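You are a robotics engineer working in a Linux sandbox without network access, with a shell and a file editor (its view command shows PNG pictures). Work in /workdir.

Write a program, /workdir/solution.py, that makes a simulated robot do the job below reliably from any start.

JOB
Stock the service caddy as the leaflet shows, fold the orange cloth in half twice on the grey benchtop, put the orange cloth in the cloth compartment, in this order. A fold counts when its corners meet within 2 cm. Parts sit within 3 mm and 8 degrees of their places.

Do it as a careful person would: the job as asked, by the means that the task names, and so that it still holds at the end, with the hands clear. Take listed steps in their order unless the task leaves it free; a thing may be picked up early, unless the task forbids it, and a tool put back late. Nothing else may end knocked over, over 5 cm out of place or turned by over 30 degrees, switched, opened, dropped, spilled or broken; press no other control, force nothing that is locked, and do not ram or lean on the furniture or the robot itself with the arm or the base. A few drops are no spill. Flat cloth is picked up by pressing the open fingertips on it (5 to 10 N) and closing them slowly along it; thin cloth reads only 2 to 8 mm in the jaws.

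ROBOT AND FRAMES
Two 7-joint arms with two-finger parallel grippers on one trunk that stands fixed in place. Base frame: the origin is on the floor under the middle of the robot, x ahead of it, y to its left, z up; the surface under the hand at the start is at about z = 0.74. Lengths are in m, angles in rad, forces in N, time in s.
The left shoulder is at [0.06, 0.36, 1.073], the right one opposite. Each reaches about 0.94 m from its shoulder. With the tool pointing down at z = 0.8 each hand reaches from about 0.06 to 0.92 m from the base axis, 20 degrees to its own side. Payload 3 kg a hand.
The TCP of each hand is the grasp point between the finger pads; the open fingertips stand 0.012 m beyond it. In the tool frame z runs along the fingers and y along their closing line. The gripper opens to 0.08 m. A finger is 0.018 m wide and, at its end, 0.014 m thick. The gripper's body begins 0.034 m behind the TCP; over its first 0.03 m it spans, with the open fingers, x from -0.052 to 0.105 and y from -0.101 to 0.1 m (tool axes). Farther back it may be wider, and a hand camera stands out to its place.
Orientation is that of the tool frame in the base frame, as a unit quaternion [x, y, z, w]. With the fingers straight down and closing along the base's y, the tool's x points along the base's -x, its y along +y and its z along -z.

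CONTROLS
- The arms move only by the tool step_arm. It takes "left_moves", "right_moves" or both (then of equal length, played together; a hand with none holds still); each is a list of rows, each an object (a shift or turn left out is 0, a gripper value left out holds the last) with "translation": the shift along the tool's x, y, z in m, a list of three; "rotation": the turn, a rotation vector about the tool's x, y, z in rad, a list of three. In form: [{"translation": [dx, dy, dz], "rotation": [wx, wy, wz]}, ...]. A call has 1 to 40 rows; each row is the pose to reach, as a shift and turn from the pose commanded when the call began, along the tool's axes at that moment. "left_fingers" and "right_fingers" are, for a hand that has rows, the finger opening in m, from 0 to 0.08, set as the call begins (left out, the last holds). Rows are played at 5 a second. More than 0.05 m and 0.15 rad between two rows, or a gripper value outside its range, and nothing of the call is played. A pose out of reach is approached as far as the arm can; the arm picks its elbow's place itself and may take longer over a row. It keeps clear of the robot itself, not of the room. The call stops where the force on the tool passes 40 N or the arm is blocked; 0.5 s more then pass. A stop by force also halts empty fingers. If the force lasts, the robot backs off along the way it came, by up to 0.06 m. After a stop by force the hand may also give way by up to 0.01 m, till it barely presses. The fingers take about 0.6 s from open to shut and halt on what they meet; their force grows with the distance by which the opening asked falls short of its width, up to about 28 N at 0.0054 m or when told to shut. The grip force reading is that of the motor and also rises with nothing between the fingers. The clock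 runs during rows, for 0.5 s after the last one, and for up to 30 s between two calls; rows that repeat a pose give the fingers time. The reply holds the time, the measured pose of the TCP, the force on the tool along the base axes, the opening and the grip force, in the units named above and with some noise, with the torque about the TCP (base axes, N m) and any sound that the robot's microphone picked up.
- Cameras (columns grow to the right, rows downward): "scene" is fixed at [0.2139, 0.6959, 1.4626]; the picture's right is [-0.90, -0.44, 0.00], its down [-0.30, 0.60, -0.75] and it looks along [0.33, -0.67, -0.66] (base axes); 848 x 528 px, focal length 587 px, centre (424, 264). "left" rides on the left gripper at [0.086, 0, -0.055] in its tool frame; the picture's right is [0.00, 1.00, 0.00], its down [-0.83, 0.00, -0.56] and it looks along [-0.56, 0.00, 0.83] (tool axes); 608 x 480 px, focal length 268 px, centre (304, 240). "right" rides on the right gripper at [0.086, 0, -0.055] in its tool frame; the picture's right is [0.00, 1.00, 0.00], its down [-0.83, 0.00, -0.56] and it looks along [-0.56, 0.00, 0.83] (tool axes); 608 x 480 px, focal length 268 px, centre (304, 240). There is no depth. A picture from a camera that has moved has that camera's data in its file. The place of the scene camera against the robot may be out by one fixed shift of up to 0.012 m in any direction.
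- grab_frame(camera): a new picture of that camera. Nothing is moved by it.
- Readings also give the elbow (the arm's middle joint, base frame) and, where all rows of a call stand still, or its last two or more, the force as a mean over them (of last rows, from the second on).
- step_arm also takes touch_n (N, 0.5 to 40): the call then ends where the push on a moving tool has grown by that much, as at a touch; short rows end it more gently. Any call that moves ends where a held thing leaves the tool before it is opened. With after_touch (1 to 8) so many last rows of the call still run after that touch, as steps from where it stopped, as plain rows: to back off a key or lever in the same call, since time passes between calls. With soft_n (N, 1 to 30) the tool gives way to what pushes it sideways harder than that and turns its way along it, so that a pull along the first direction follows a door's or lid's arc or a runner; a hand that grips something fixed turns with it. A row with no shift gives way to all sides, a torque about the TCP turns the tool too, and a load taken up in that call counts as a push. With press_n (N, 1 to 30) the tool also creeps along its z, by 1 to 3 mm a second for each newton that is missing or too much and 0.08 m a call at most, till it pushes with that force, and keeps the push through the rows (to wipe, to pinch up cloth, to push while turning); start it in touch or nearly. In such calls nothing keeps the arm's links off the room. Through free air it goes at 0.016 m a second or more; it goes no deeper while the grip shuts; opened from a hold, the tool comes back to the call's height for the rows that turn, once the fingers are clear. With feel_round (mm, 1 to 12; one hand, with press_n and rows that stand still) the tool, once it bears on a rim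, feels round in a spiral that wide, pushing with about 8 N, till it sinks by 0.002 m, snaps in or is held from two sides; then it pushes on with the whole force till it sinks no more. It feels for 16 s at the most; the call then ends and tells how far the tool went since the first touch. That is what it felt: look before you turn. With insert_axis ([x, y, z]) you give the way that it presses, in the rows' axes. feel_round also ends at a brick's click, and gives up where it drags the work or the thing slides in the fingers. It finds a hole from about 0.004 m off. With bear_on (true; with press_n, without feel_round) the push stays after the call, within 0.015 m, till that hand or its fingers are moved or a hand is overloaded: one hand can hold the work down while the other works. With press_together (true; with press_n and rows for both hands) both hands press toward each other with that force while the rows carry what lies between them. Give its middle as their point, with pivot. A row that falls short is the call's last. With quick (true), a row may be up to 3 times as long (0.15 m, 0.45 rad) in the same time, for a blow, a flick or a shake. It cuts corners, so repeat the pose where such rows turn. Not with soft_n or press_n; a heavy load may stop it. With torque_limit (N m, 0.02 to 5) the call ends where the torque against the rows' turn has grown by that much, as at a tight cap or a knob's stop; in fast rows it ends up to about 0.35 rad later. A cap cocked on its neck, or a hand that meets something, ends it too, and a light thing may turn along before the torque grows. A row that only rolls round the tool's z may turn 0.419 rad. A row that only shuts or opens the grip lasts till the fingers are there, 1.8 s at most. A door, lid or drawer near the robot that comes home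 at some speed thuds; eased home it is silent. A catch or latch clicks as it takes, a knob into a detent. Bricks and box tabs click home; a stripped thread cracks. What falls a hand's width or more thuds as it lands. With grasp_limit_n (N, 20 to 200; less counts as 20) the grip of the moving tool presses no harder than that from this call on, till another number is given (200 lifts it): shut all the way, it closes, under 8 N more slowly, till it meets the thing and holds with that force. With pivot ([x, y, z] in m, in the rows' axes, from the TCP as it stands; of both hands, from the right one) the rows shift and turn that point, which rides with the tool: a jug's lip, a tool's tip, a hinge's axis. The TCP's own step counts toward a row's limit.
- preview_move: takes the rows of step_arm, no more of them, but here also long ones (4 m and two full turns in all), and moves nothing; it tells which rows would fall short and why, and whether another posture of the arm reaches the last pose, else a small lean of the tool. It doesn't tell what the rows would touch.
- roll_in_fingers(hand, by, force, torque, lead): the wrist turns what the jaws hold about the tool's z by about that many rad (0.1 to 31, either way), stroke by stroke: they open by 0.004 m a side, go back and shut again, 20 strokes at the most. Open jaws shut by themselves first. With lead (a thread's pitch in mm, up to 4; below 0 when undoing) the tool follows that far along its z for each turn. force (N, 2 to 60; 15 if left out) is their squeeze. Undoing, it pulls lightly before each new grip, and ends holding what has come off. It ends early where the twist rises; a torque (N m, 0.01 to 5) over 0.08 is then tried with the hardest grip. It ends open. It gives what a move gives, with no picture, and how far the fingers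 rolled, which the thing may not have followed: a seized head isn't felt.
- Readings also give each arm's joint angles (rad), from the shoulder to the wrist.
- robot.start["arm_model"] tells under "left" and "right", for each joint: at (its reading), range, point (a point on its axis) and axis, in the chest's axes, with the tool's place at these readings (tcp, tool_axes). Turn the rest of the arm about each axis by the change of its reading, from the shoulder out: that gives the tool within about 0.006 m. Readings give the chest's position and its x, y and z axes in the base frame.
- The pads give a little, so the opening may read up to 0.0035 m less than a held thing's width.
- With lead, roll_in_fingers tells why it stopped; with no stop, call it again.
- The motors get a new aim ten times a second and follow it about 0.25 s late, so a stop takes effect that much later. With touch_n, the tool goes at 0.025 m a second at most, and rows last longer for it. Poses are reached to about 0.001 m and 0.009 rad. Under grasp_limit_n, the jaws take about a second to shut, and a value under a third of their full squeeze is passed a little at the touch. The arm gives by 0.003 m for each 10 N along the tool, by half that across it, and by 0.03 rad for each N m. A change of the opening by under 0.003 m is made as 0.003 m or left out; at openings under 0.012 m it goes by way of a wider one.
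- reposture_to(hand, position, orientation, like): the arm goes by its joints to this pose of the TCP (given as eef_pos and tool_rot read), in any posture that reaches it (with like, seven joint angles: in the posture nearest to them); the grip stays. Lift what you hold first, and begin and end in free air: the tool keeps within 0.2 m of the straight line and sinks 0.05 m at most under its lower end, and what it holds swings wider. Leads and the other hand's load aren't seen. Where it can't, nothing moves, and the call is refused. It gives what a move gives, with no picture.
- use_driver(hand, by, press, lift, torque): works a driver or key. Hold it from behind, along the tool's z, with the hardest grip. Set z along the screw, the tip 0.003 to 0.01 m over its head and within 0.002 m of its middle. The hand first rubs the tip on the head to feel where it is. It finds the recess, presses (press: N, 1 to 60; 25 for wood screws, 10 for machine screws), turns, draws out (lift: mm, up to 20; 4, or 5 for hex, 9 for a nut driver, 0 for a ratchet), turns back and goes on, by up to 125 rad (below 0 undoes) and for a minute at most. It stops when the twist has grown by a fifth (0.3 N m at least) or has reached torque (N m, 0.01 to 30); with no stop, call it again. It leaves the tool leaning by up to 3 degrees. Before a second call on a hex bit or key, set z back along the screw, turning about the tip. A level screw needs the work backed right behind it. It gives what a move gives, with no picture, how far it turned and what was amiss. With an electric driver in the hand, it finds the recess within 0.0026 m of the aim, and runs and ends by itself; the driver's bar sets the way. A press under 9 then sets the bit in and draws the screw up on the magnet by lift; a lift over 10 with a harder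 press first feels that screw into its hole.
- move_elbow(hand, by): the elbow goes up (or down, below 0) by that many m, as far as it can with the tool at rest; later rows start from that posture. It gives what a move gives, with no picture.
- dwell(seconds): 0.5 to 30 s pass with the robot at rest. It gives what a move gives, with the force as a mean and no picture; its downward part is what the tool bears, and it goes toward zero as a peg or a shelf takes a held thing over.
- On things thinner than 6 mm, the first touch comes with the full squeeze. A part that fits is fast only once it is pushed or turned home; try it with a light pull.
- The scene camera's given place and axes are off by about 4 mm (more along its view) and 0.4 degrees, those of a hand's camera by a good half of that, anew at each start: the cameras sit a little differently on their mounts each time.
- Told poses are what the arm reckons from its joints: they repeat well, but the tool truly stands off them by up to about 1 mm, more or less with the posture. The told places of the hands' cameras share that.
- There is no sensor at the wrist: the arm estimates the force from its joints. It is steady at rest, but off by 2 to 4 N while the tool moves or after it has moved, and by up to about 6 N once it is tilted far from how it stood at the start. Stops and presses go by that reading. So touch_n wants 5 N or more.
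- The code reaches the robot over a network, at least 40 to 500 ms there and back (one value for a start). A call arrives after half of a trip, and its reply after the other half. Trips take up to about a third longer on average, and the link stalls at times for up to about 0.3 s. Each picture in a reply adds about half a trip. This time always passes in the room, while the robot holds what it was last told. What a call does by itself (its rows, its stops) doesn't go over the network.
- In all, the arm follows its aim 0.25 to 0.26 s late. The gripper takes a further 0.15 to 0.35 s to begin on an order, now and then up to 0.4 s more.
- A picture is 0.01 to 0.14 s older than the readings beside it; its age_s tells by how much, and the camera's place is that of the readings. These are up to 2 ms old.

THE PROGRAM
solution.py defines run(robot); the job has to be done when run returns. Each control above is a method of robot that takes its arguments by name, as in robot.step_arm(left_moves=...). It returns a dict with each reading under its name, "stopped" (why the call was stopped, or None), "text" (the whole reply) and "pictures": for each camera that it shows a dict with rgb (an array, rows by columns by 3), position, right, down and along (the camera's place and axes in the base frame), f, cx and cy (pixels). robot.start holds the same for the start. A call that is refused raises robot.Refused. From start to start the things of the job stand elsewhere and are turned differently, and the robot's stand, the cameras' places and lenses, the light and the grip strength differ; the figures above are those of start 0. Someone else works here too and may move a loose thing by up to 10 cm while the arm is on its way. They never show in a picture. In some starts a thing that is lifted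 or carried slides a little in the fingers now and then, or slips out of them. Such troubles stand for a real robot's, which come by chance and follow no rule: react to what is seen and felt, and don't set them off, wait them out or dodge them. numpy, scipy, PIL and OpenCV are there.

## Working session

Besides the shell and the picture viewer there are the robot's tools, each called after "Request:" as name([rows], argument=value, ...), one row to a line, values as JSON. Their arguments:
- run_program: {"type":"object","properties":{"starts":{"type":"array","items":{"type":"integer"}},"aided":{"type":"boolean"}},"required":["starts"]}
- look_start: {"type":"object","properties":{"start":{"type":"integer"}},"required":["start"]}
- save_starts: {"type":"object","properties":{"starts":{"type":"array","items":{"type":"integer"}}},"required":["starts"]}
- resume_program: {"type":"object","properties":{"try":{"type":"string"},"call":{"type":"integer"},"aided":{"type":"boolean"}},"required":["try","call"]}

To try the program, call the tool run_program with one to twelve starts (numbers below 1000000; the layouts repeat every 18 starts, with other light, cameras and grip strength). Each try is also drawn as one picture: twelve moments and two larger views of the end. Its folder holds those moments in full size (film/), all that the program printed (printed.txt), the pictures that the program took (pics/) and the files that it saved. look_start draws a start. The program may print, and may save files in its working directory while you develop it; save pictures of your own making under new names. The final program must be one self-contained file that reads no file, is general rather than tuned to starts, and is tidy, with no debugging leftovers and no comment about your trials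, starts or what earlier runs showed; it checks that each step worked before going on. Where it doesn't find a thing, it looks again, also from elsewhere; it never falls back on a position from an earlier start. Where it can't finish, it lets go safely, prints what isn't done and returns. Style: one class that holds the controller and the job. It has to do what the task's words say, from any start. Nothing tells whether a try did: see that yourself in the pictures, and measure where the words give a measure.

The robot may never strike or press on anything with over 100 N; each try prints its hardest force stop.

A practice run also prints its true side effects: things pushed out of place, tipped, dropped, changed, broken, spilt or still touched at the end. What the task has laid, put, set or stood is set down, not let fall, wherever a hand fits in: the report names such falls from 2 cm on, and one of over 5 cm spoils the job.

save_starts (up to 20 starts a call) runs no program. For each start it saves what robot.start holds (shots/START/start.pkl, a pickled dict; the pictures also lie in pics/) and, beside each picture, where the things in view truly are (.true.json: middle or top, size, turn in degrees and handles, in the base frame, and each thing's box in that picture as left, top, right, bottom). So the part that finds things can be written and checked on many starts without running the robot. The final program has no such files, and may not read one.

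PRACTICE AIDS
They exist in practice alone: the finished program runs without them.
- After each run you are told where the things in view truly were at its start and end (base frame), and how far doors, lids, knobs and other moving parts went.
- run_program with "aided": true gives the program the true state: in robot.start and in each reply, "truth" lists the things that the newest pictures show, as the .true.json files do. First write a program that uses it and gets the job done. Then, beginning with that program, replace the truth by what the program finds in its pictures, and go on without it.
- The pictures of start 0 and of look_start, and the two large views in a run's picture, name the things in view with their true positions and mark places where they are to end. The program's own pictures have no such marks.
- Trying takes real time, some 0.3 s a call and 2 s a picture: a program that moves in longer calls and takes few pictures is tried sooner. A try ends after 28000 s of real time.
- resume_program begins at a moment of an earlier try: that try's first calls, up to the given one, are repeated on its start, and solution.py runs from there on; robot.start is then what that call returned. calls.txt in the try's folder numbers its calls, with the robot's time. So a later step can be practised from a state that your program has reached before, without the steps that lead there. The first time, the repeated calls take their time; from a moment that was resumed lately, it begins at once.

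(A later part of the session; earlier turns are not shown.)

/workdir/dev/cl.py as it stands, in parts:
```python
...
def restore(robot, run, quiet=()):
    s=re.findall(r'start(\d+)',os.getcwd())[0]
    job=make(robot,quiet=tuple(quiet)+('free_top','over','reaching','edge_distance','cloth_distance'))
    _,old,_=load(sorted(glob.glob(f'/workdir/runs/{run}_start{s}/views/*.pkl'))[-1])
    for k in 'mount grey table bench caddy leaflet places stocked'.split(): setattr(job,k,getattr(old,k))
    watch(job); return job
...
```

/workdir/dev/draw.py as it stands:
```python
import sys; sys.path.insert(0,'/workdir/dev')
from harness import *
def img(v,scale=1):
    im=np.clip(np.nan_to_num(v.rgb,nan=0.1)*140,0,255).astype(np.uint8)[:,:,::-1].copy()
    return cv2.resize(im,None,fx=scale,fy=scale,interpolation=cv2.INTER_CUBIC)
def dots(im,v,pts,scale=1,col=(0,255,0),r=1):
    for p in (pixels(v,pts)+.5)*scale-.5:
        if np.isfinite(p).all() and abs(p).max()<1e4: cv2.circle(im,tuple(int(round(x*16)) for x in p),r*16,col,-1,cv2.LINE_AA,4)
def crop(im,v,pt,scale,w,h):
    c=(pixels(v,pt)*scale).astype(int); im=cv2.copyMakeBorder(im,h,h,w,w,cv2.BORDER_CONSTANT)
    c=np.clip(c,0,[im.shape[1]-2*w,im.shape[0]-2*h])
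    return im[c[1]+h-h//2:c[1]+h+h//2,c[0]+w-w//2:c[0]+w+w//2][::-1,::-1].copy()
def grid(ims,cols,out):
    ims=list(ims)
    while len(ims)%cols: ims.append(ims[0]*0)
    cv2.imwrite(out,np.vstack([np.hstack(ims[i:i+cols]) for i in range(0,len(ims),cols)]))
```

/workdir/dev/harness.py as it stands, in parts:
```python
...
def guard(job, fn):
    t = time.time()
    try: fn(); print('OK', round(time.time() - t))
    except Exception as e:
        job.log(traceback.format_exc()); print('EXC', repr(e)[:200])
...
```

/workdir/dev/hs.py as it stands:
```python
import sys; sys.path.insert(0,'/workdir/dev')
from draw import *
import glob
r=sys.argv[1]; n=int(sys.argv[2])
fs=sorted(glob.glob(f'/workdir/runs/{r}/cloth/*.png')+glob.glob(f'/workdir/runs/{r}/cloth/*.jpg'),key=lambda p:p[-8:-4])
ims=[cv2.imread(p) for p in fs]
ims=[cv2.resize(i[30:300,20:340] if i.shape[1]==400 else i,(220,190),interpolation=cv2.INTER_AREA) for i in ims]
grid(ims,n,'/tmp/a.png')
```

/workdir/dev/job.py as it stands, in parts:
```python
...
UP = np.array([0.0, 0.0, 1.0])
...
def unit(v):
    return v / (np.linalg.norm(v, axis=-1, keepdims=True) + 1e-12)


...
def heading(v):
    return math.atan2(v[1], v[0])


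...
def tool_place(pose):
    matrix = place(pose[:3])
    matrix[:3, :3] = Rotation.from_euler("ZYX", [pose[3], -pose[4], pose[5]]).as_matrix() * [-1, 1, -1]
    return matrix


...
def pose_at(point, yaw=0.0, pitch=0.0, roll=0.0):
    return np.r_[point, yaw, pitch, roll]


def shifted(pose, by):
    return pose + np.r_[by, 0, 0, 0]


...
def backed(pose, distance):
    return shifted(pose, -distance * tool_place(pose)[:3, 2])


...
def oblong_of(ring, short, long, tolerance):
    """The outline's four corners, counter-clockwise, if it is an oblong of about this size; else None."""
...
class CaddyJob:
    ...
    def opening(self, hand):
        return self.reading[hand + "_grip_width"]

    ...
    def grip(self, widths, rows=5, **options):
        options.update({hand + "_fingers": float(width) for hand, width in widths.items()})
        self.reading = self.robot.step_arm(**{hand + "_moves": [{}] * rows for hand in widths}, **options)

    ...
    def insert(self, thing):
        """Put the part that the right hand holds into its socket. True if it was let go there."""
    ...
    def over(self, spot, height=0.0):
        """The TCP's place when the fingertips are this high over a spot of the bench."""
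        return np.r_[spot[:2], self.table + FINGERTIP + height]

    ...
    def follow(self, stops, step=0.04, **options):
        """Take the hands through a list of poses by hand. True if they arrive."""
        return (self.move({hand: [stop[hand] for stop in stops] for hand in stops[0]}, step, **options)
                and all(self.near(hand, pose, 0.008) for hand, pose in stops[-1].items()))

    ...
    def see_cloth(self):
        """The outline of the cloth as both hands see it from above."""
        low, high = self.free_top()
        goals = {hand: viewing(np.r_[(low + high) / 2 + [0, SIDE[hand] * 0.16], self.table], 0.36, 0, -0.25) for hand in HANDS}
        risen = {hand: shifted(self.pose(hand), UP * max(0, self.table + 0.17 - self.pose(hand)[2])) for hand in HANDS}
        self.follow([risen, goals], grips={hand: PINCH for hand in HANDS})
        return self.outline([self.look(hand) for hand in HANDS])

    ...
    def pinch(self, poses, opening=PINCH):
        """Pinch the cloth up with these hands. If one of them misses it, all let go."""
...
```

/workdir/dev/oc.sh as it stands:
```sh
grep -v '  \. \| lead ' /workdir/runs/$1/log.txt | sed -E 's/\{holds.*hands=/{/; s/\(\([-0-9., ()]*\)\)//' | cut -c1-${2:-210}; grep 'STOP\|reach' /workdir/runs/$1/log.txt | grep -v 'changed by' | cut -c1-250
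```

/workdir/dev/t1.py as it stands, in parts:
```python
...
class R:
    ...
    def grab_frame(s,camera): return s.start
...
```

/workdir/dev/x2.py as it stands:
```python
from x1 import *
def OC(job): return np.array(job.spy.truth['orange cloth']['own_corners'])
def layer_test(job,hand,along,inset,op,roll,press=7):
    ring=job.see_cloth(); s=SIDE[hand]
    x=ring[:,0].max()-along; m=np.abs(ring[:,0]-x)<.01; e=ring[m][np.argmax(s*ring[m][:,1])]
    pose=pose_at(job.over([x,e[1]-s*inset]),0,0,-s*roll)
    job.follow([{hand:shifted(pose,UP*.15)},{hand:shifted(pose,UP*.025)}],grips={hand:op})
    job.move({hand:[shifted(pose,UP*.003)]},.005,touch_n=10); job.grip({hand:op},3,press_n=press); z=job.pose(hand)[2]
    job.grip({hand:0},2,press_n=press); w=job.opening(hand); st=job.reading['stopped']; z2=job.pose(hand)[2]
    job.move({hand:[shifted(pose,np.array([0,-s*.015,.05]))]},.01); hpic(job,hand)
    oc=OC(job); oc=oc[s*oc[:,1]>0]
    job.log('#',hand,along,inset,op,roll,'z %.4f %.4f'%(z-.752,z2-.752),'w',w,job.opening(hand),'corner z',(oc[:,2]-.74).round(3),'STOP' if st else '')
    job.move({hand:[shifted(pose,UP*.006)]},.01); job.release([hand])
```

Request:
resume_program(try="019_start5", call=241, aided=true)

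```text
start 5: the program ran to its end; ended at 529 s after 20 calls; force stops 0; side effects: none; picture: runs/023_start5/film.png
truly, at the start (base frame, m): white cleaner bottle middle [0.373, 0.054, 0.776], turned 152.0 degrees; black battery pack middle [0.698, 0.254, 0.769], turned 89.0 degrees; green screw tube middle [0.532, 0.179, 0.769], turned 71.0 degrees; brown oil bottle middle [0.423, 0.228, 0.77], turned -49.0 degrees; yellow grease pot middle [0.301, 0.086, 0.76], turned -54.0 degrees; purple fuse box middle [0.304, 0.007, 0.76], turned -100.0 degrees; blue servo tester middle [0.498, 0.258, 0.767], turned 123.0 degrees; red horn box middle [0.452, 0.111, 0.761], turned -155.0 degrees; orange cloth middle [0.389, -0.144, 0.761], its own corners [[0.489, -0.13, 0.741], [0.423, -0.193, 0.741], [0.333, -0.155, 0.743], [0.438, -0.104, 0.76]], 21% lying open; grey benchtop top [0.543, -0.125, 0.74], turned -90.0 degrees; cloth compartment top [0.396, -0.403, 0.744], turned -90.0 degrees; service caddy leaflet middle [0.698, 0.0, 0.873], turned -88.0 degrees; service caddy middle [0.455, -0.403, 0.752], turned -90.0 degrees
truly, at the end (base frame, m): white cleaner bottle middle [0.583, -0.333, 0.78], turned -149.0 degrees; black battery pack middle [0.583, -0.379, 0.773], turned 90.0 degrees; green screw tube middle [0.583, -0.427, 0.773], turned 132.0 degrees; brown oil bottle middle [0.583, -0.474, 0.774], turned 6.0 degrees; yellow grease pot middle [0.521, -0.333, 0.764], turned -46.0 degrees; purple fuse box middle [0.521, -0.379, 0.764], turned -90.0 degrees; blue servo tester middle [0.522, -0.427, 0.771], turned 90.0 degrees; red horn box middle [0.521, -0.474, 0.765], turned -90.0 degrees; orange cloth middle [0.452, 0.022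, 0.754], its own corners [[0.486, 0.037, 0.756], [0.502, 0.089, 0.743], [0.511, 0.099, 0.749], [0.518, 0.045, 0.742]], 21% lying open; grey benchtop top [0.543, -0.125, 0.74], turned -90.0 degrees; cloth compartment top [0.396, -0.403, 0.744], turned -90.0 degrees; service caddy leaflet middle [0.698, 0.0, 0.873], turned -88.0 degrees; service caddy middle [0.455, -0.403, 0.752], turned -90.0 degrees
EXC AttributeError("'NoneType' object has no attribute 'mean'")
```

```bash
cd /workdir && sh dev/oc.sh 023_start5 | grep -v '^  *[F~a-z]'; grep "fingers': 0.0}" runs/023_start5/log.txt | cut -c1-80; python dev/hs.py 023_start5 8
```

```text
   3  495.8 see_cloth -> arr(428, 2)  
   3  495.8 TRUE [[0.506, 0.157, 0.741], [0.497, 0.145, 0.766], [0.494, -0.13, 0.742], [0.501, -0.135, 0.742]] 0.48 0.766
   8  507.0 pinch {right:[0.4354, 0.1437, 0.7524, -0.0408, 0.0, -0.06]} 0.0400 -> True OC [[0.506, 0.163, 0.741], [0.493, 0.166, 0.752], [0.5, -0.117, 0.741], [0.499, -0.131, 0.742]] 
   8  507.0 pinch_end right arr(428, 2) [[0.3703, -0.1357], [0.499, -0.1329], [0.5048, 0.1552], [0.3689, 0.1607]] 0.5000 -> True  
  10  513.3 hang (right) [0.4357, 0.0118] [0.4357, 0.1118] 0.2900 0.0000 -> True OC [[0.465, 0.165, 0.837], [0.464, 0.158, 1.041], [0.472, 0.187, 0.764], [0.52, 0.042, 0.745]] 
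  12  517.1 trail (right) (0, -1)  -> True OC [[0.491, 0.025, 0.762], [0.475, -0.066, 0.892], [0.51, 0.097, 0.748], [0.519, 0.044, 0.742]] 
  13  517.1 # [array([0.3697, 0.0644]), array([0.5138, 0.1021])]
  13  517.1 trailing_corners (right) (0, -1) 0.1415 -> [[0.3697, 0.0644], [0.5138, 0.1021]] OC [[0.491, 0.025, 0.762], [0.476, -0.066, 0.893], [0.51, 0.097, 0.748], [0.519, 0.044, 0.742]] 
  17  525.8 release (right) 0.0400 -> None OC [[0.486, 0.037, 0.756], [0.502, 0.089, 0.743], [0.511, 0.099, 0.749], [0.518, 0.045, 0.742]] 
  17  525.8 fold_back {right:0.5000} [[0.3697, 0.0644], [0.5138, 0.1021]] 0.0080 0.0400 -> True OC [[0.486, 0.037, 0.756], [0.502, 0.089, 0.743], [0.511, 0.099, 0.749], [0.518, 0.045, 0.742]] 
  17  525.8 fold_again arr(428, 2) [[0.3703, -0.1357], [0.499, -0.1329], [0.5048, 0.1552], [0.3689, 0.1607]] -> True  
  20  528.5 see_cloth -> arr(262, 2)  
  20  528.5 TRUE [[0.486, 0.037, 0.756], [0.502, 0.089, 0.743], [0.511, 0.099, 0.749], [0.518, 0.045, 0.742]] 0.21 0.796
  20  528.5 Traceback (most recent call last):
                            ^^^^^^^^^^^^
AttributeError: 'NoneType' object has no attribute 'mean'

   8  507.0   . 2r r[0.4356, 0.1446, 0.7555] w0.0018 F[0.5, 0.8, 7.6] {'press_n'
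```

View /tmp/a.png

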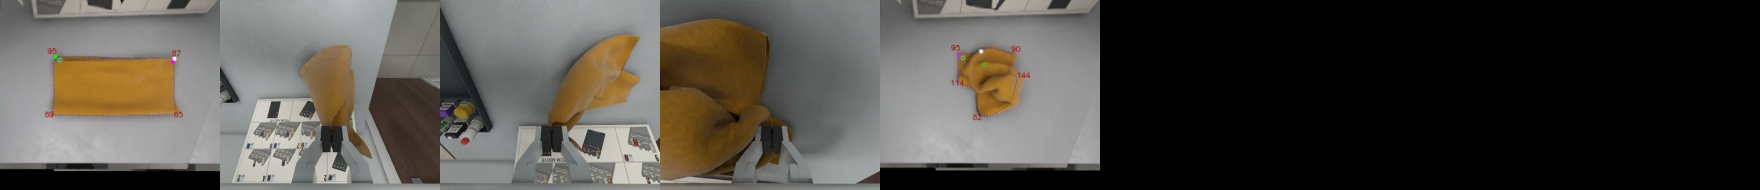

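```bash
cd /workdir
cat >> dev/x2.py <<'EOF'
def fpic(job,hand):
    v=job.robot.grab_frame(camera=hand)['pictures'][hand]['rgb']; cv2.imwrite(f'cloth/s{job.spy.n:04d}.jpg',v[::-1,::-1,::-1])
def spread_of(oc): return cdist(oc,oc).max()
def flip_mid(job,hand,s,share=.45,op=.04,h=.035,short=.035,roll=.35,rise=.1):
    """fold the end on side s over"""
    ring=job.see_cloth(); c=oblong_of(ring,.1415,.283,.03)
    c=np.roll(c,-np.argmax((c+np.roll(c,-1,0))[:,1]),0)  # far-left, near-left, near-right, far-right
    (f0,n0),(f1,n1)=((c[0],c[1]),(c[3],c[2]))[::s]
    a,b=f0+share*(n0-f0),f1+share*(n1-f1); u=unit(b-a)
    a=ring[np.argmin(np.linalg.norm(ring-a,axis=1))]
    pose=pose_at(job.over(a+(op/2-.005)*u),heading(f0-n0))
    job.pinch({hand:pose},op); job.log('# w',job.opening(hand))
    goal=pose_at(job.over(b-short*u,h),heading(f1-n1),0,s*roll)
    t=(1-np.cos(np.linspace(0,math.pi,17)[1:]))/2
    stops=[{hand:shifted(pose+k*(goal-pose),UP*(2*rise-h)*math.sqrt(k*(1-k)))} for k in t]
    job.follow(stops[:8],.02); fpic(job,hand); job.follow(stops[8:]+stops[-1:],.02); fpic(job,hand); job.log('# held',OC(job).tolist())
    job.grip({hand:.07},4); fpic(job,hand)
    job.follow([{hand:backed(goal,.03)},{hand:shifted(backed(goal,.05),UP*.08)}],.02); fpic(job,hand)
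    job.see_cloth(); job.log('# END',OC(job).tolist(),spread_of(OC(job)))
EOF
cat > solution.py <<'EOF'
import sys
sys.path.insert(0, '/workdir/dev')
from x2 import *
def run(robot):
    job = restore(robot,'015',quiet=('pinch_poses','take_cloth')); job.spy.cap=900
    guard(job, lambda: flip_mid(job,'right',-1))
EOF
python -c "
import sys; sys.path.insert(0,'dev')
from job import *
print(tool_place(pose_at((0,0,0),0,0,-.35))[:3,2])"
```

```text
[-0.         -0.34289781 -0.93937271]
```

Request:
resume_program(try="019_start5", call=241, aided=true)

```text
start 5: the program ran to its end; ended at 521 s after 19 calls; force stops 0; side effects: none; picture: runs/024_start5/film.png
truly, at the start (base frame, m): white cleaner bottle middle [0.373, 0.054, 0.776], turned 152.0 degrees; black battery pack middle [0.698, 0.254, 0.769], turned 89.0 degrees; green screw tube middle [0.532, 0.179, 0.769], turned 71.0 degrees; brown oil bottle middle [0.423, 0.228, 0.77], turned -49.0 degrees; yellow grease pot middle [0.301, 0.086, 0.76], turned -54.0 degrees; purple fuse box middle [0.304, 0.007, 0.76], turned -100.0 degrees; blue servo tester middle [0.498, 0.258, 0.767], turned 123.0 degrees; red horn box middle [0.452, 0.111, 0.761], turned -155.0 degrees; orange cloth middle [0.389, -0.144, 0.761], its own corners [[0.489, -0.13, 0.741], [0.423, -0.193, 0.741], [0.333, -0.155, 0.743], [0.438, -0.104, 0.76]], 21% lying open; grey benchtop top [0.543, -0.125, 0.74], turned -90.0 degrees; cloth compartment top [0.396, -0.403, 0.744], turned -90.0 degrees; service caddy leaflet middle [0.698, 0.0, 0.873], turned -88.0 degrees; service caddy middle [0.455, -0.403, 0.752], turned -90.0 degrees
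truly, at the end (base frame, m): white cleaner bottle middle [0.583, -0.333, 0.78], turned -149.0 degrees; black battery pack middle [0.583, -0.379, 0.773], turned 90.0 degrees; green screw tube middle [0.583, -0.427, 0.773], turned 132.0 degrees; brown oil bottle middle [0.583, -0.474, 0.774], turned 6.0 degrees; yellow grease pot middle [0.521, -0.333, 0.764], turned -46.0 degrees; purple fuse box middle [0.521, -0.379, 0.764], turned -90.0 degrees; blue servo tester middle [0.522, -0.427, 0.771], turned 90.0 degrees; red horn box middle [0.521, -0.474, 0.765], turned -90.0 degrees; orange cloth middle [0.438, 0.089, 0.744], its own corners [[0.505, 0.144, 0.741], [0.506, 0.139, 0.744], [0.512, 0.166, 0.753], [0.506, 0.162, 0.746]], 29% lying open; grey benchtop top [0.543, -0.125, 0.74], turned -90.0 degrees; cloth compartment top [0.396, -0.403, 0.744], turned -90.0 degrees; service caddy leaflet middle [0.698, 0.0, 0.873], turned -88.0 degrees; service caddy middle [0.455, -0.403, 0.752], turned -90.0 degrees
OK 67
```

```bash
cd /workdir && grep '#\|STOP' runs/024_start5/log.txt | cut -c1-200; sed -i 's/(220,190)/(int(sys.argv[3]),int(sys.argv[3])*4\/\/5)/' dev/hs.py; python dev/hs.py 024_start5 6 300
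```

```text
   8  506.0 # w 0.003
  12  512.5 # held [[0.504, 0.144, 0.741], [0.495, 0.13, 0.765], [0.498, 0.1, 0.782], [0.493, 0.094, 0.786]]
  19  520.5 # END [[0.505, 0.144, 0.741], [0.506, 0.139, 0.744], [0.512, 0.166, 0.753], [0.506, 0.162, 0.746]] 0.029086079144497973
```

View /tmp/a.png

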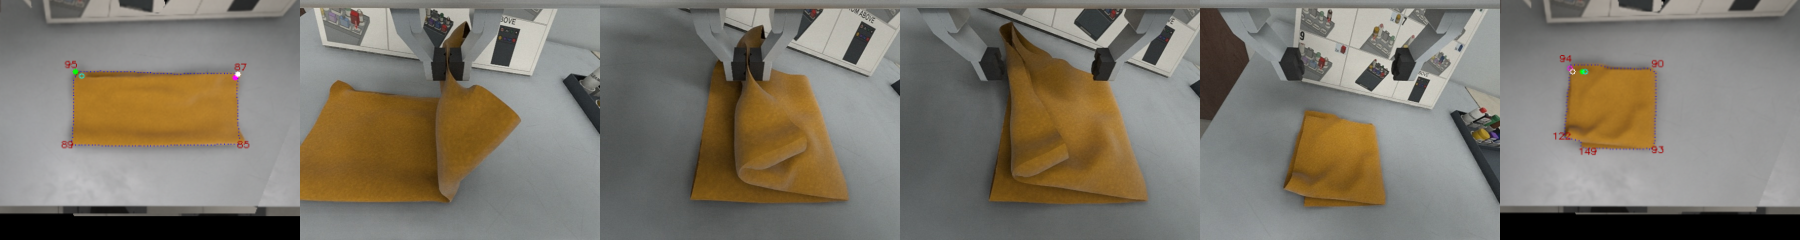

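```bash
cd /workdir; ls; wc -l src/*.py dev/*.py
```

```text
dev
pics
runs
shots
solution.py
src
start0
    88 src/a_head.py
   238 src/b_geom.py
   379 src/c_see.py
   265 src/d_ctrl.py
   469 src/e_parts.py
   272 src/f_cloth.py
    12 src/z_run.py
    46 dev/base.py
    42 dev/c1.py
    40 dev/cl.py
    17 dev/cs.py
    14 dev/dm.py
    16 dev/draw.py
    35 dev/ev.py
    18 dev/g1.py
    64 dev/g2.py
    16 dev/g3.py
    87 dev/harness.py
    16 dev/held.py
     8 dev/hs.py
  1723 dev/job.py
    13 dev/mont.py
    18 dev/seat.py
    15 dev/show.py
    30 dev/sum.py
    12 dev/t1.py
    36 dev/t2.py
    34 dev/t3.py
    14 dev/t4.py
     8 dev/t5.py
    31 dev/t6.py
    23 dev/t7.py
    31 dev/x1.py
    32 dev/x2.py
  4162 total
```

```bash
cd /workdir; cat src/a_head.py src/b_geom.py
```

```text
"""Stock the service caddy, fold the orange cloth twice and lay it into the cloth compartment.

A tool pose is (x, y, z, yaw, pitch, roll) in the base frame. With all angles 0 the fingers
point down and close along y, and the hand camera is on the robot's side. A positive pitch
leans the fingertips away from the camera. The place of a thing is a 4 x 4 matrix.
"""
import itertools
import math
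from types import SimpleNamespace as Bag

import cv2
import numpy as np
from scipy.ndimage import gaussian_filter1d, minimum_filter1d
from scipy.optimize import least_squares
from scipy.spatial.distance import cdist
from scipy.spatial.transform import Rotation

HANDS = ("left", "right")
OTHER = {"left": "right", "right": "left"}
SIDE = {"left": 1.0, "right": -1.0}
SHOULDER = {"left": np.array([0.06, 0.36, 1.073]), "right": np.array([0.06, -0.36, 1.073])}
UP = np.array([0.0, 0.0, 1.0])
FINGERTIP = 0.012
ELBOW_ROOM = 0.03  # the least gap between the two arms
RIGHTING = 0.44  # the pitch at which a fallen part is taken, so that a quarter turn stands it up

BENCH_HEIGHT = 0.74
BENCH_SIZE = (0.58, 0.835)
WALL = 0.303  # from the middle of the bench
LEAFLET_WIDTH, LEAFLET_DEPTH = 0.42, 0.193
LEAFLET_FOOT, LEAFLET_TOP = (0.0, 0.003), (0.153, 0.265)  # (depth, height) of the sheet's edges
CADDY_SIZE = (0.316, 0.2, 0.024)
CADDY_FLOOR, SOCKET_RIM, SOCKET_WALL = 0.004, 0.0205, 0.0036
COMPARTMENT_MIDDLE, COMPARTMENT_SIZE = (-0.059, 0.0), 0.19
CLOTH_SIDE = 0.283
HEM_INSET = 0.014  # how far from its edges the cloth is pinched
PINCH, WIDE_PINCH = 0.04, 0.06  # the openings with which the fingertips are set on one layer, and on several
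# The fingertips' courses as (distance, height). The first lays half of a hanging cloth down;
# the second, measured from the edge that trails, carries the held edge back onto it.
HALF_LAY = ((0.03, 0.255), (0.09, 0.22), (0.16, 0.185), (0.22, 0.15))
FOLD_ARC = ((0.16, 0.115), (0.13, 0.105), (0.09, 0.09), (0.05, 0.06), (0.025, 0.03), (0.012, 0.011), (0.007, 0), (0.007, 0))

LID = 0.010  # tubes and pots have a darker lid; boxes have their label in the upper half
LABEL_FREE = 0.55  # the share of a part's picture that its label leaves to its colour at the least
# Hue (degrees), its tolerance and the least saturation, with the benchtop taken as grey.
COLOURS = {
    "red": (2, 9, 0.40), "brown": (20, 8, 0.28), "orange": (34, 13, 0.33), "yellow": (46.5, 6, 0.45),
    "green": (138, 30, 0.22), "blue": (220, 18, 0.35), "purple": (265, 18, 0.26),
}


def solid(colour, size, bottom, top, bevel=0.0007):
    """An upright prism with blunt edges: a cylinder for one size (diameter), a box for two."""
    def ring(inset):
        if len(size) == 1:
            turn = np.linspace(0, 2 * math.pi, 24, endpoint=False)
            return np.c_[np.cos(turn), np.sin(turn)] * (size[0] / 2 - inset)
        return np.array([[1, 1], [-1, 1], [-1, -1], [1, -1]]) * (np.array(size) / 2 - inset - bevel / 2)

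    levels = ((bevel, bottom), (0, bottom + bevel), (0, top - bevel), (bevel, top))
    points = np.vstack([np.c_[ring(inset), np.full(len(ring(0)), z)] for inset, z in levels])
    return Bag(colour=colour, round=len(size) == 1, size=np.resize(size, 2), ring=ring(0),
               bottom=bottom, top=top, points=points)


def part(name, socket, hold, *solids):
    """A part, its socket's place in the caddy and the height at which it is held."""
    body, key = solids[0], next(s for s in solids if s.colour != "white")
    return Bag(name=name, socket=socket, hold=hold, solids=solids, body=body, key=key, round=body.round,
               bottle=body.round and len(solids) > 1, size=body.size,
               height=solids[-1].top, points=np.vstack([s.points for s in solids]))


# The leaflet's steps, in their order.
PARTS = (
    part("white cleaner bottle", (0.128, 0.0702), 0.050,
         solid("white", [0.028], 0, 0.0613), solid("red", [0.0156], 0.0613, 0.072)),
    part("black battery pack", (0.128, 0.0234), 0.048,
         solid("black", [0.016, 0.030], 0, 0.056), solid("white", [0.007, 0.011], 0.056, 0.0593)),
    part("green screw tube", (0.128, -0.0234), 0.046, solid("green", [0.0218], 0, 0.058)),
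    part("brown oil bottle", (0.128, -0.0702), 0.043,
         solid("brown", [0.025], 0, 0.0495), solid("white", [0.0124], 0.0495, 0.060)),
    part("yellow grease pot", (0.066, 0.0702), 0.036, solid("yellow", [0.0309], 0, 0.040)),
    part("purple fuse box", (0.066, 0.0234), 0.037, solid("purple", [0.018, 0.024], 0, 0.040)),
    part("blue servo tester", (0.066, -0.0234), 0.041,
         solid("blue", [0.017, 0.032], 0, 0.046), solid("black", [0.0097], 0.046, 0.0544)),
    part("red horn box", (0.066, -0.0702), 0.037, solid("red", [0.024, 0.028], 0, 0.042)),
)


# ---------------------------------------------------------------- geometry

def unit(v):
    return v / (np.linalg.norm(v, axis=-1, keepdims=True) + 1e-12)


def wrap(angle, around=0.0, period=2 * math.pi):
    return (angle - around + period / 2) % period - period / 2 + around


def heading(v):
    return math.atan2(v[1], v[0])


def place(origin, turn=(0, 0, 0)):
    """The matrix of a place, from its origin and a rotation vector or a yaw."""
    matrix = np.eye(4)
    matrix[:3, :3] = Rotation.from_rotvec(UP * turn if np.isscalar(turn) else turn).as_matrix()
    matrix[:3, 3] = origin
    return matrix


def carry(matrix, points):
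    return np.asarray(points) @ matrix[:3, :3].T + matrix[:3, 3]


def tool_place(pose):
    matrix = place(pose[:3])
    matrix[:3, :3] = Rotation.from_euler("ZYX", [pose[3], -pose[4], pose[5]]).as_matrix() * [-1, 1, -1]
    return matrix


def tool_pose(hand, matrix):
    """The pose of a tool place, with the yaw taken within the wrist's range."""
    yaw, pitch, roll = Rotation.from_matrix(matrix[:3, :3] * [-1, 1, -1]).as_euler("ZYX")
    middle = heading(matrix[:3, 3] - SHOULDER[hand]) - SIDE[hand] * math.pi / 4
    return np.r_[matrix[:3, 3], wrap(yaw, middle), -pitch, roll]


def pose_at(point, yaw=0.0, pitch=0.0, roll=0.0):
    return np.r_[point, yaw, pitch, roll]


def shifted(pose, by):
    return pose + np.r_[by, 0, 0, 0]


def lifted(poses, by):
    return {hand: shifted(pose, UP * by) for hand, pose in poses.items()}


def backed(pose, distance):
    return shifted(pose, -distance * tool_place(pose)[:3, 2])


def viewing(point, distance, yaw=0.0, pitch=-0.3):
    """The tool pose whose camera has the point in the clear part of its picture."""
    axes = tool_place(pose_at((0, 0, 0), yaw, pitch))[:3, :3]
    camera = np.asarray(point) - distance * axes @ [-0.37, 0, 0.93]
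    return pose_at(camera - axes @ [0.086, 0, -0.055], yaw, pitch)


def steps_between(a, b, step, turn=0.13):
    return max(1, math.ceil(max(np.linalg.norm(b[:3] - a[:3]) / step, np.linalg.norm(b[3:] - a[3:]) / turn)))


def subdivided(course, count):
    return np.vstack([np.linspace(a, b, count + 1)[1:] for a, b in zip(course, course[1:])])


def lattice(*axes):
    return np.stack(np.meshgrid(*axes, indexing="ij"), -1).reshape(-1, len(axes))


def block(low, high, pitch):
    return lattice(*[np.linspace(a, b, math.ceil((b - a) / pitch) + 1) for a, b in zip(low, high)])


def along_ring(ring, pitch, shortest=0.0):
    """Points along the sides of a closed polygon that are long enough, and its direction at each."""
    points, directions = [], []
    for a, b in zip(ring, np.roll(ring, -1, 0)):
        length = np.linalg.norm(b - a)
        count = max(int(length > shortest), round(length / pitch))
        share = (np.arange(count) + 1) / (count + 1)
        points.append(a + share[:, None] * (b - a))
        directions.append(np.tile(unit(b - a), (count, 1)))
    return np.vstack(points), np.vstack(directions)


def rectangle(size, z=0.0):
    return np.c_[np.array([[1, 1], [-1, 1], [-1, -1], [1, -1]]) * np.array(size[:2]) / 2, np.full(4, z)]


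def lies(matrix):
    return matrix[2, 2] < 0.7


def end_for_end(thing, matrix):
    return matrix @ place(UP * thing.body.top, (math.pi, 0, 0))


def postures(thing, fallen, step):
    """The ways in which a part can stand, or lie, on the origin."""
    if not fallen:
        return [place((0, 0, 0), yaw) for yaw in np.arange(0, step / 2 if thing.round else 3.1, step)]
    return [place(UP * thing.size[side] / 2, yaw) @ place((0, 0, 0), (0, math.pi / 2, 0))
            @ place(-UP * thing.height / 2, side * math.pi / 2)
            for side in range(2 - thing.round) for yaw in np.arange(0, 6.2 if len(thing.solids) > 1 else 3.1, step)]


def squared(thing, in_hand):
    """How a part sits in the tool's frame once the closing pads have squared it up."""
    local = in_hand[1, :3] * [1, 1, 0]
    across = in_hand[:3, :3] @ unit(local if thing.round else local * (np.abs(local) == np.abs(local).max()))
    matrix = place((0, 0, 0), np.cross(across, [0, 1, 0])) @ in_hand
    matrix[1, 3] = 0
    return matrix


def solid_distance(shape, matrix, points):
    local = (points - matrix[:3, 3]) @ matrix[:3, :3]
    if shape.round:
        across = np.linalg.norm(local[:, :2], axis=1, keepdims=True) - shape.size[0] / 2
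    else:
        across = np.abs(local[:, :2]) - shape.size / 2
    gaps = np.c_[across, np.maximum(local[:, 2] - shape.top, shape.bottom - local[:, 2])]
    return np.linalg.norm(np.maximum(gaps, 0), axis=1) + np.minimum(gaps.max(1), 0)


def caddy_distance(matrix, points):
    """Distance from the caddy, with only the cloth compartment taken as hollow."""
    local = (points - matrix[:3, 3]) @ matrix[:3, :3]
    outside = (np.abs(local[:, :2]) - np.array(CADDY_SIZE[:2]) / 2).max(1)
    hollow = COMPARTMENT_SIZE / 2 - np.abs(local[:, :2] - COMPARTMENT_MIDDLE).max(1)
    return np.maximum.reduce([outside, hollow, local[:, 2] - CADDY_SIZE[2]])


def leaflet_distance(matrix, points):
    """Distance from the leaflet with its stand, whose origin is the middle of its foot."""
    x, y, z = ((points - matrix[:3, 3]) @ matrix[:3, :3]).T
    slope = unit(np.subtract(LEAFLET_TOP, LEAFLET_FOOT))
    front = np.maximum(z * slope[0] - x * slope[1], -x)
    gaps = np.c_[np.maximum.reduce([front, z - LEAFLET_TOP[1], x - LEAFLET_DEPTH]), np.abs(y) - LEAFLET_WIDTH / 2]
    return np.linalg.norm(np.maximum(gaps, 0), axis=1) + np.minimum(gaps.max(1), 0)


# ---------------------------------------------------------------- the arm's shape

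HAND_BODY = np.vstack([
    block((-0.013, -0.096, -0.034), (0.013, 0.096, -0.034), 0.012),
    block((-0.023, -0.102, -0.066), (0.023, 0.102, -0.066), 0.024),
    block((-0.023, -0.102, -0.115), (0.023, 0.102, -0.115), 0.046),
    block((-0.052, -0.017, -0.083), (-0.028, 0.017, -0.043), 0.024),
    block((0.072, -0.016, -0.083), (0.108, 0.016, -0.044), 0.024),
])
PAD = block((-0.009, 0, -0.005), (0.009, 0.0145, FINGERTIP), 0.009)
KNUCKLE = np.vstack([block((-0.010, 0.010, -0.012), (0.010, 0.020, -0.012), 0.01),
                     block((-0.011, 0.010, -0.034), (0.011, 0.027, -0.021), 0.013)])


def fingers(opening, shape):
    one = shape + [0, opening / 2, 0]
    return one, one * [1, -1, 1]


def hand_balls(hand, pose):
    return np.vstack([np.c_[carry(tool_place(pose), HAND_BODY), np.full(len(HAND_BODY), 0.004)], arm_shape(hand, pose)[1]])


def gap_between(balls, others):
    return (cdist(balls[:, :3], others[:, :3]) - balls[:, 3:] - others[:, 3]).min()


def arms_gap(poses):
    return gap_between(*[hand_balls(hand, pose) for hand, pose in poses.items()])


def leaned(pose, turn):
    """The pose, turned about its TCP by a rotation vector."""
    matrix = place(pose[:3], turn)[:3, :3] @ tool_place(pose)[:3, :3]
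    yaw, pitch, roll = Rotation.from_matrix(matrix * [-1, 1, -1]).as_euler("ZYX")
    return pose_at(pose[:3], wrap(yaw, pose[3]), -pitch, roll)


def at_ease(hand, pose):
    """The pose, leaned no more than the arm needs far out or close to its shoulder."""
    outward = unit((pose[:3] - SHOULDER[hand]) * [1, 1, 0])
    for lean in sorted(np.arange(-14, 20) * 0.05, key=abs):
        eased = leaned(pose, lean * np.cross(outward, UP))
        flange = backed(eased, 0.207)[:3] - SHOULDER[hand]
        if math.hypot(*flange[:2]) > 0.33 and arm_shape(hand, shifted(eased, 0.02 * outward))[0]:
            return eased
    return pose


def kept_apart(poses):
    """The hands' poses at ease, and leaned away from each other till there is room between them."""
    if len(poses) == 1:
        return {hand: at_ease(hand, pose) for hand, pose in poses.items()}
    axis = np.cross(UP, unit((poses["left"] - poses["right"])[:3]))
    for lean in np.arange(0, 0.75, 0.05):
        apart = {hand: at_ease(hand, leaned(pose, SIDE[hand] * lean * axis)) for hand, pose in poses.items()}
        if arms_gap(apart) > ELBOW_ROOM:
            break
    return apart


def arm_shape(hand, pose):
    """Whether the arm reaches the pose with its elbow up, and balls that cover its wrist."""
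    matrix = tool_place(pose)
    axis = matrix[:3, 2]
    flange = pose[:3] - 0.207 * axis
    outward = unit((flange - SHOULDER[hand]) * [1, 1, 0])
    hinge = np.cross(outward, UP)
    for _ in range(4):
        offset = unit(np.cross(hinge, axis))
        wrist = flange - 0.088 * offset
        span = wrist - SHOULDER[hand]
        length = np.linalg.norm(span)
        outward = unit(span * [1, 1, 0])
        corner = math.acos(np.clip((0.3928**2 + length**2 - 0.3266**2) / (2 * 0.3928 * length), -1, 1))
        slope = math.asin(span[2] / length) - corner - 0.212
        forearm = outward * math.cos(slope) + UP * math.sin(slope)
        bend = np.cross(axis, forearm)
        hinge = unit(bend + 0.3 * max(0.0, 1 - np.linalg.norm(bend) / 0.5) * np.cross(outward, UP))
        hinge *= math.copysign(1, hinge @ np.cross(outward, UP) + 0.3)
    flex = math.atan2(bend @ hinge, axis @ forearm)
    twist = wrap(math.atan2(hinge @ matrix[:3, 0], -hinge @ matrix[:3, 1]), pose[3] - heading(outward))
    twist *= SIDE[hand]
    sideways = abs(axis @ np.cross(outward, UP))
    reached = 0.215 < length < 0.695 and -3.4 < twist < 1.85 and (flex > 0.25 or flex > -0.4 and sideways < 0.08)
    inner = wrist + SIDE[hand] * 0.075 * hinge
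    balls = [(pose[:3] - 0.14 * axis, 0.055), (flange, 0.06), (flange - 0.05 * axis, 0.055), (wrist, 0.065),
             (inner, 0.06), (inner - 0.1 * forearm, 0.06), (wrist - 0.22 * forearm, 0.075)]
    return reached, np.array([np.r_[centre, radius] for centre, radius in balls])
```

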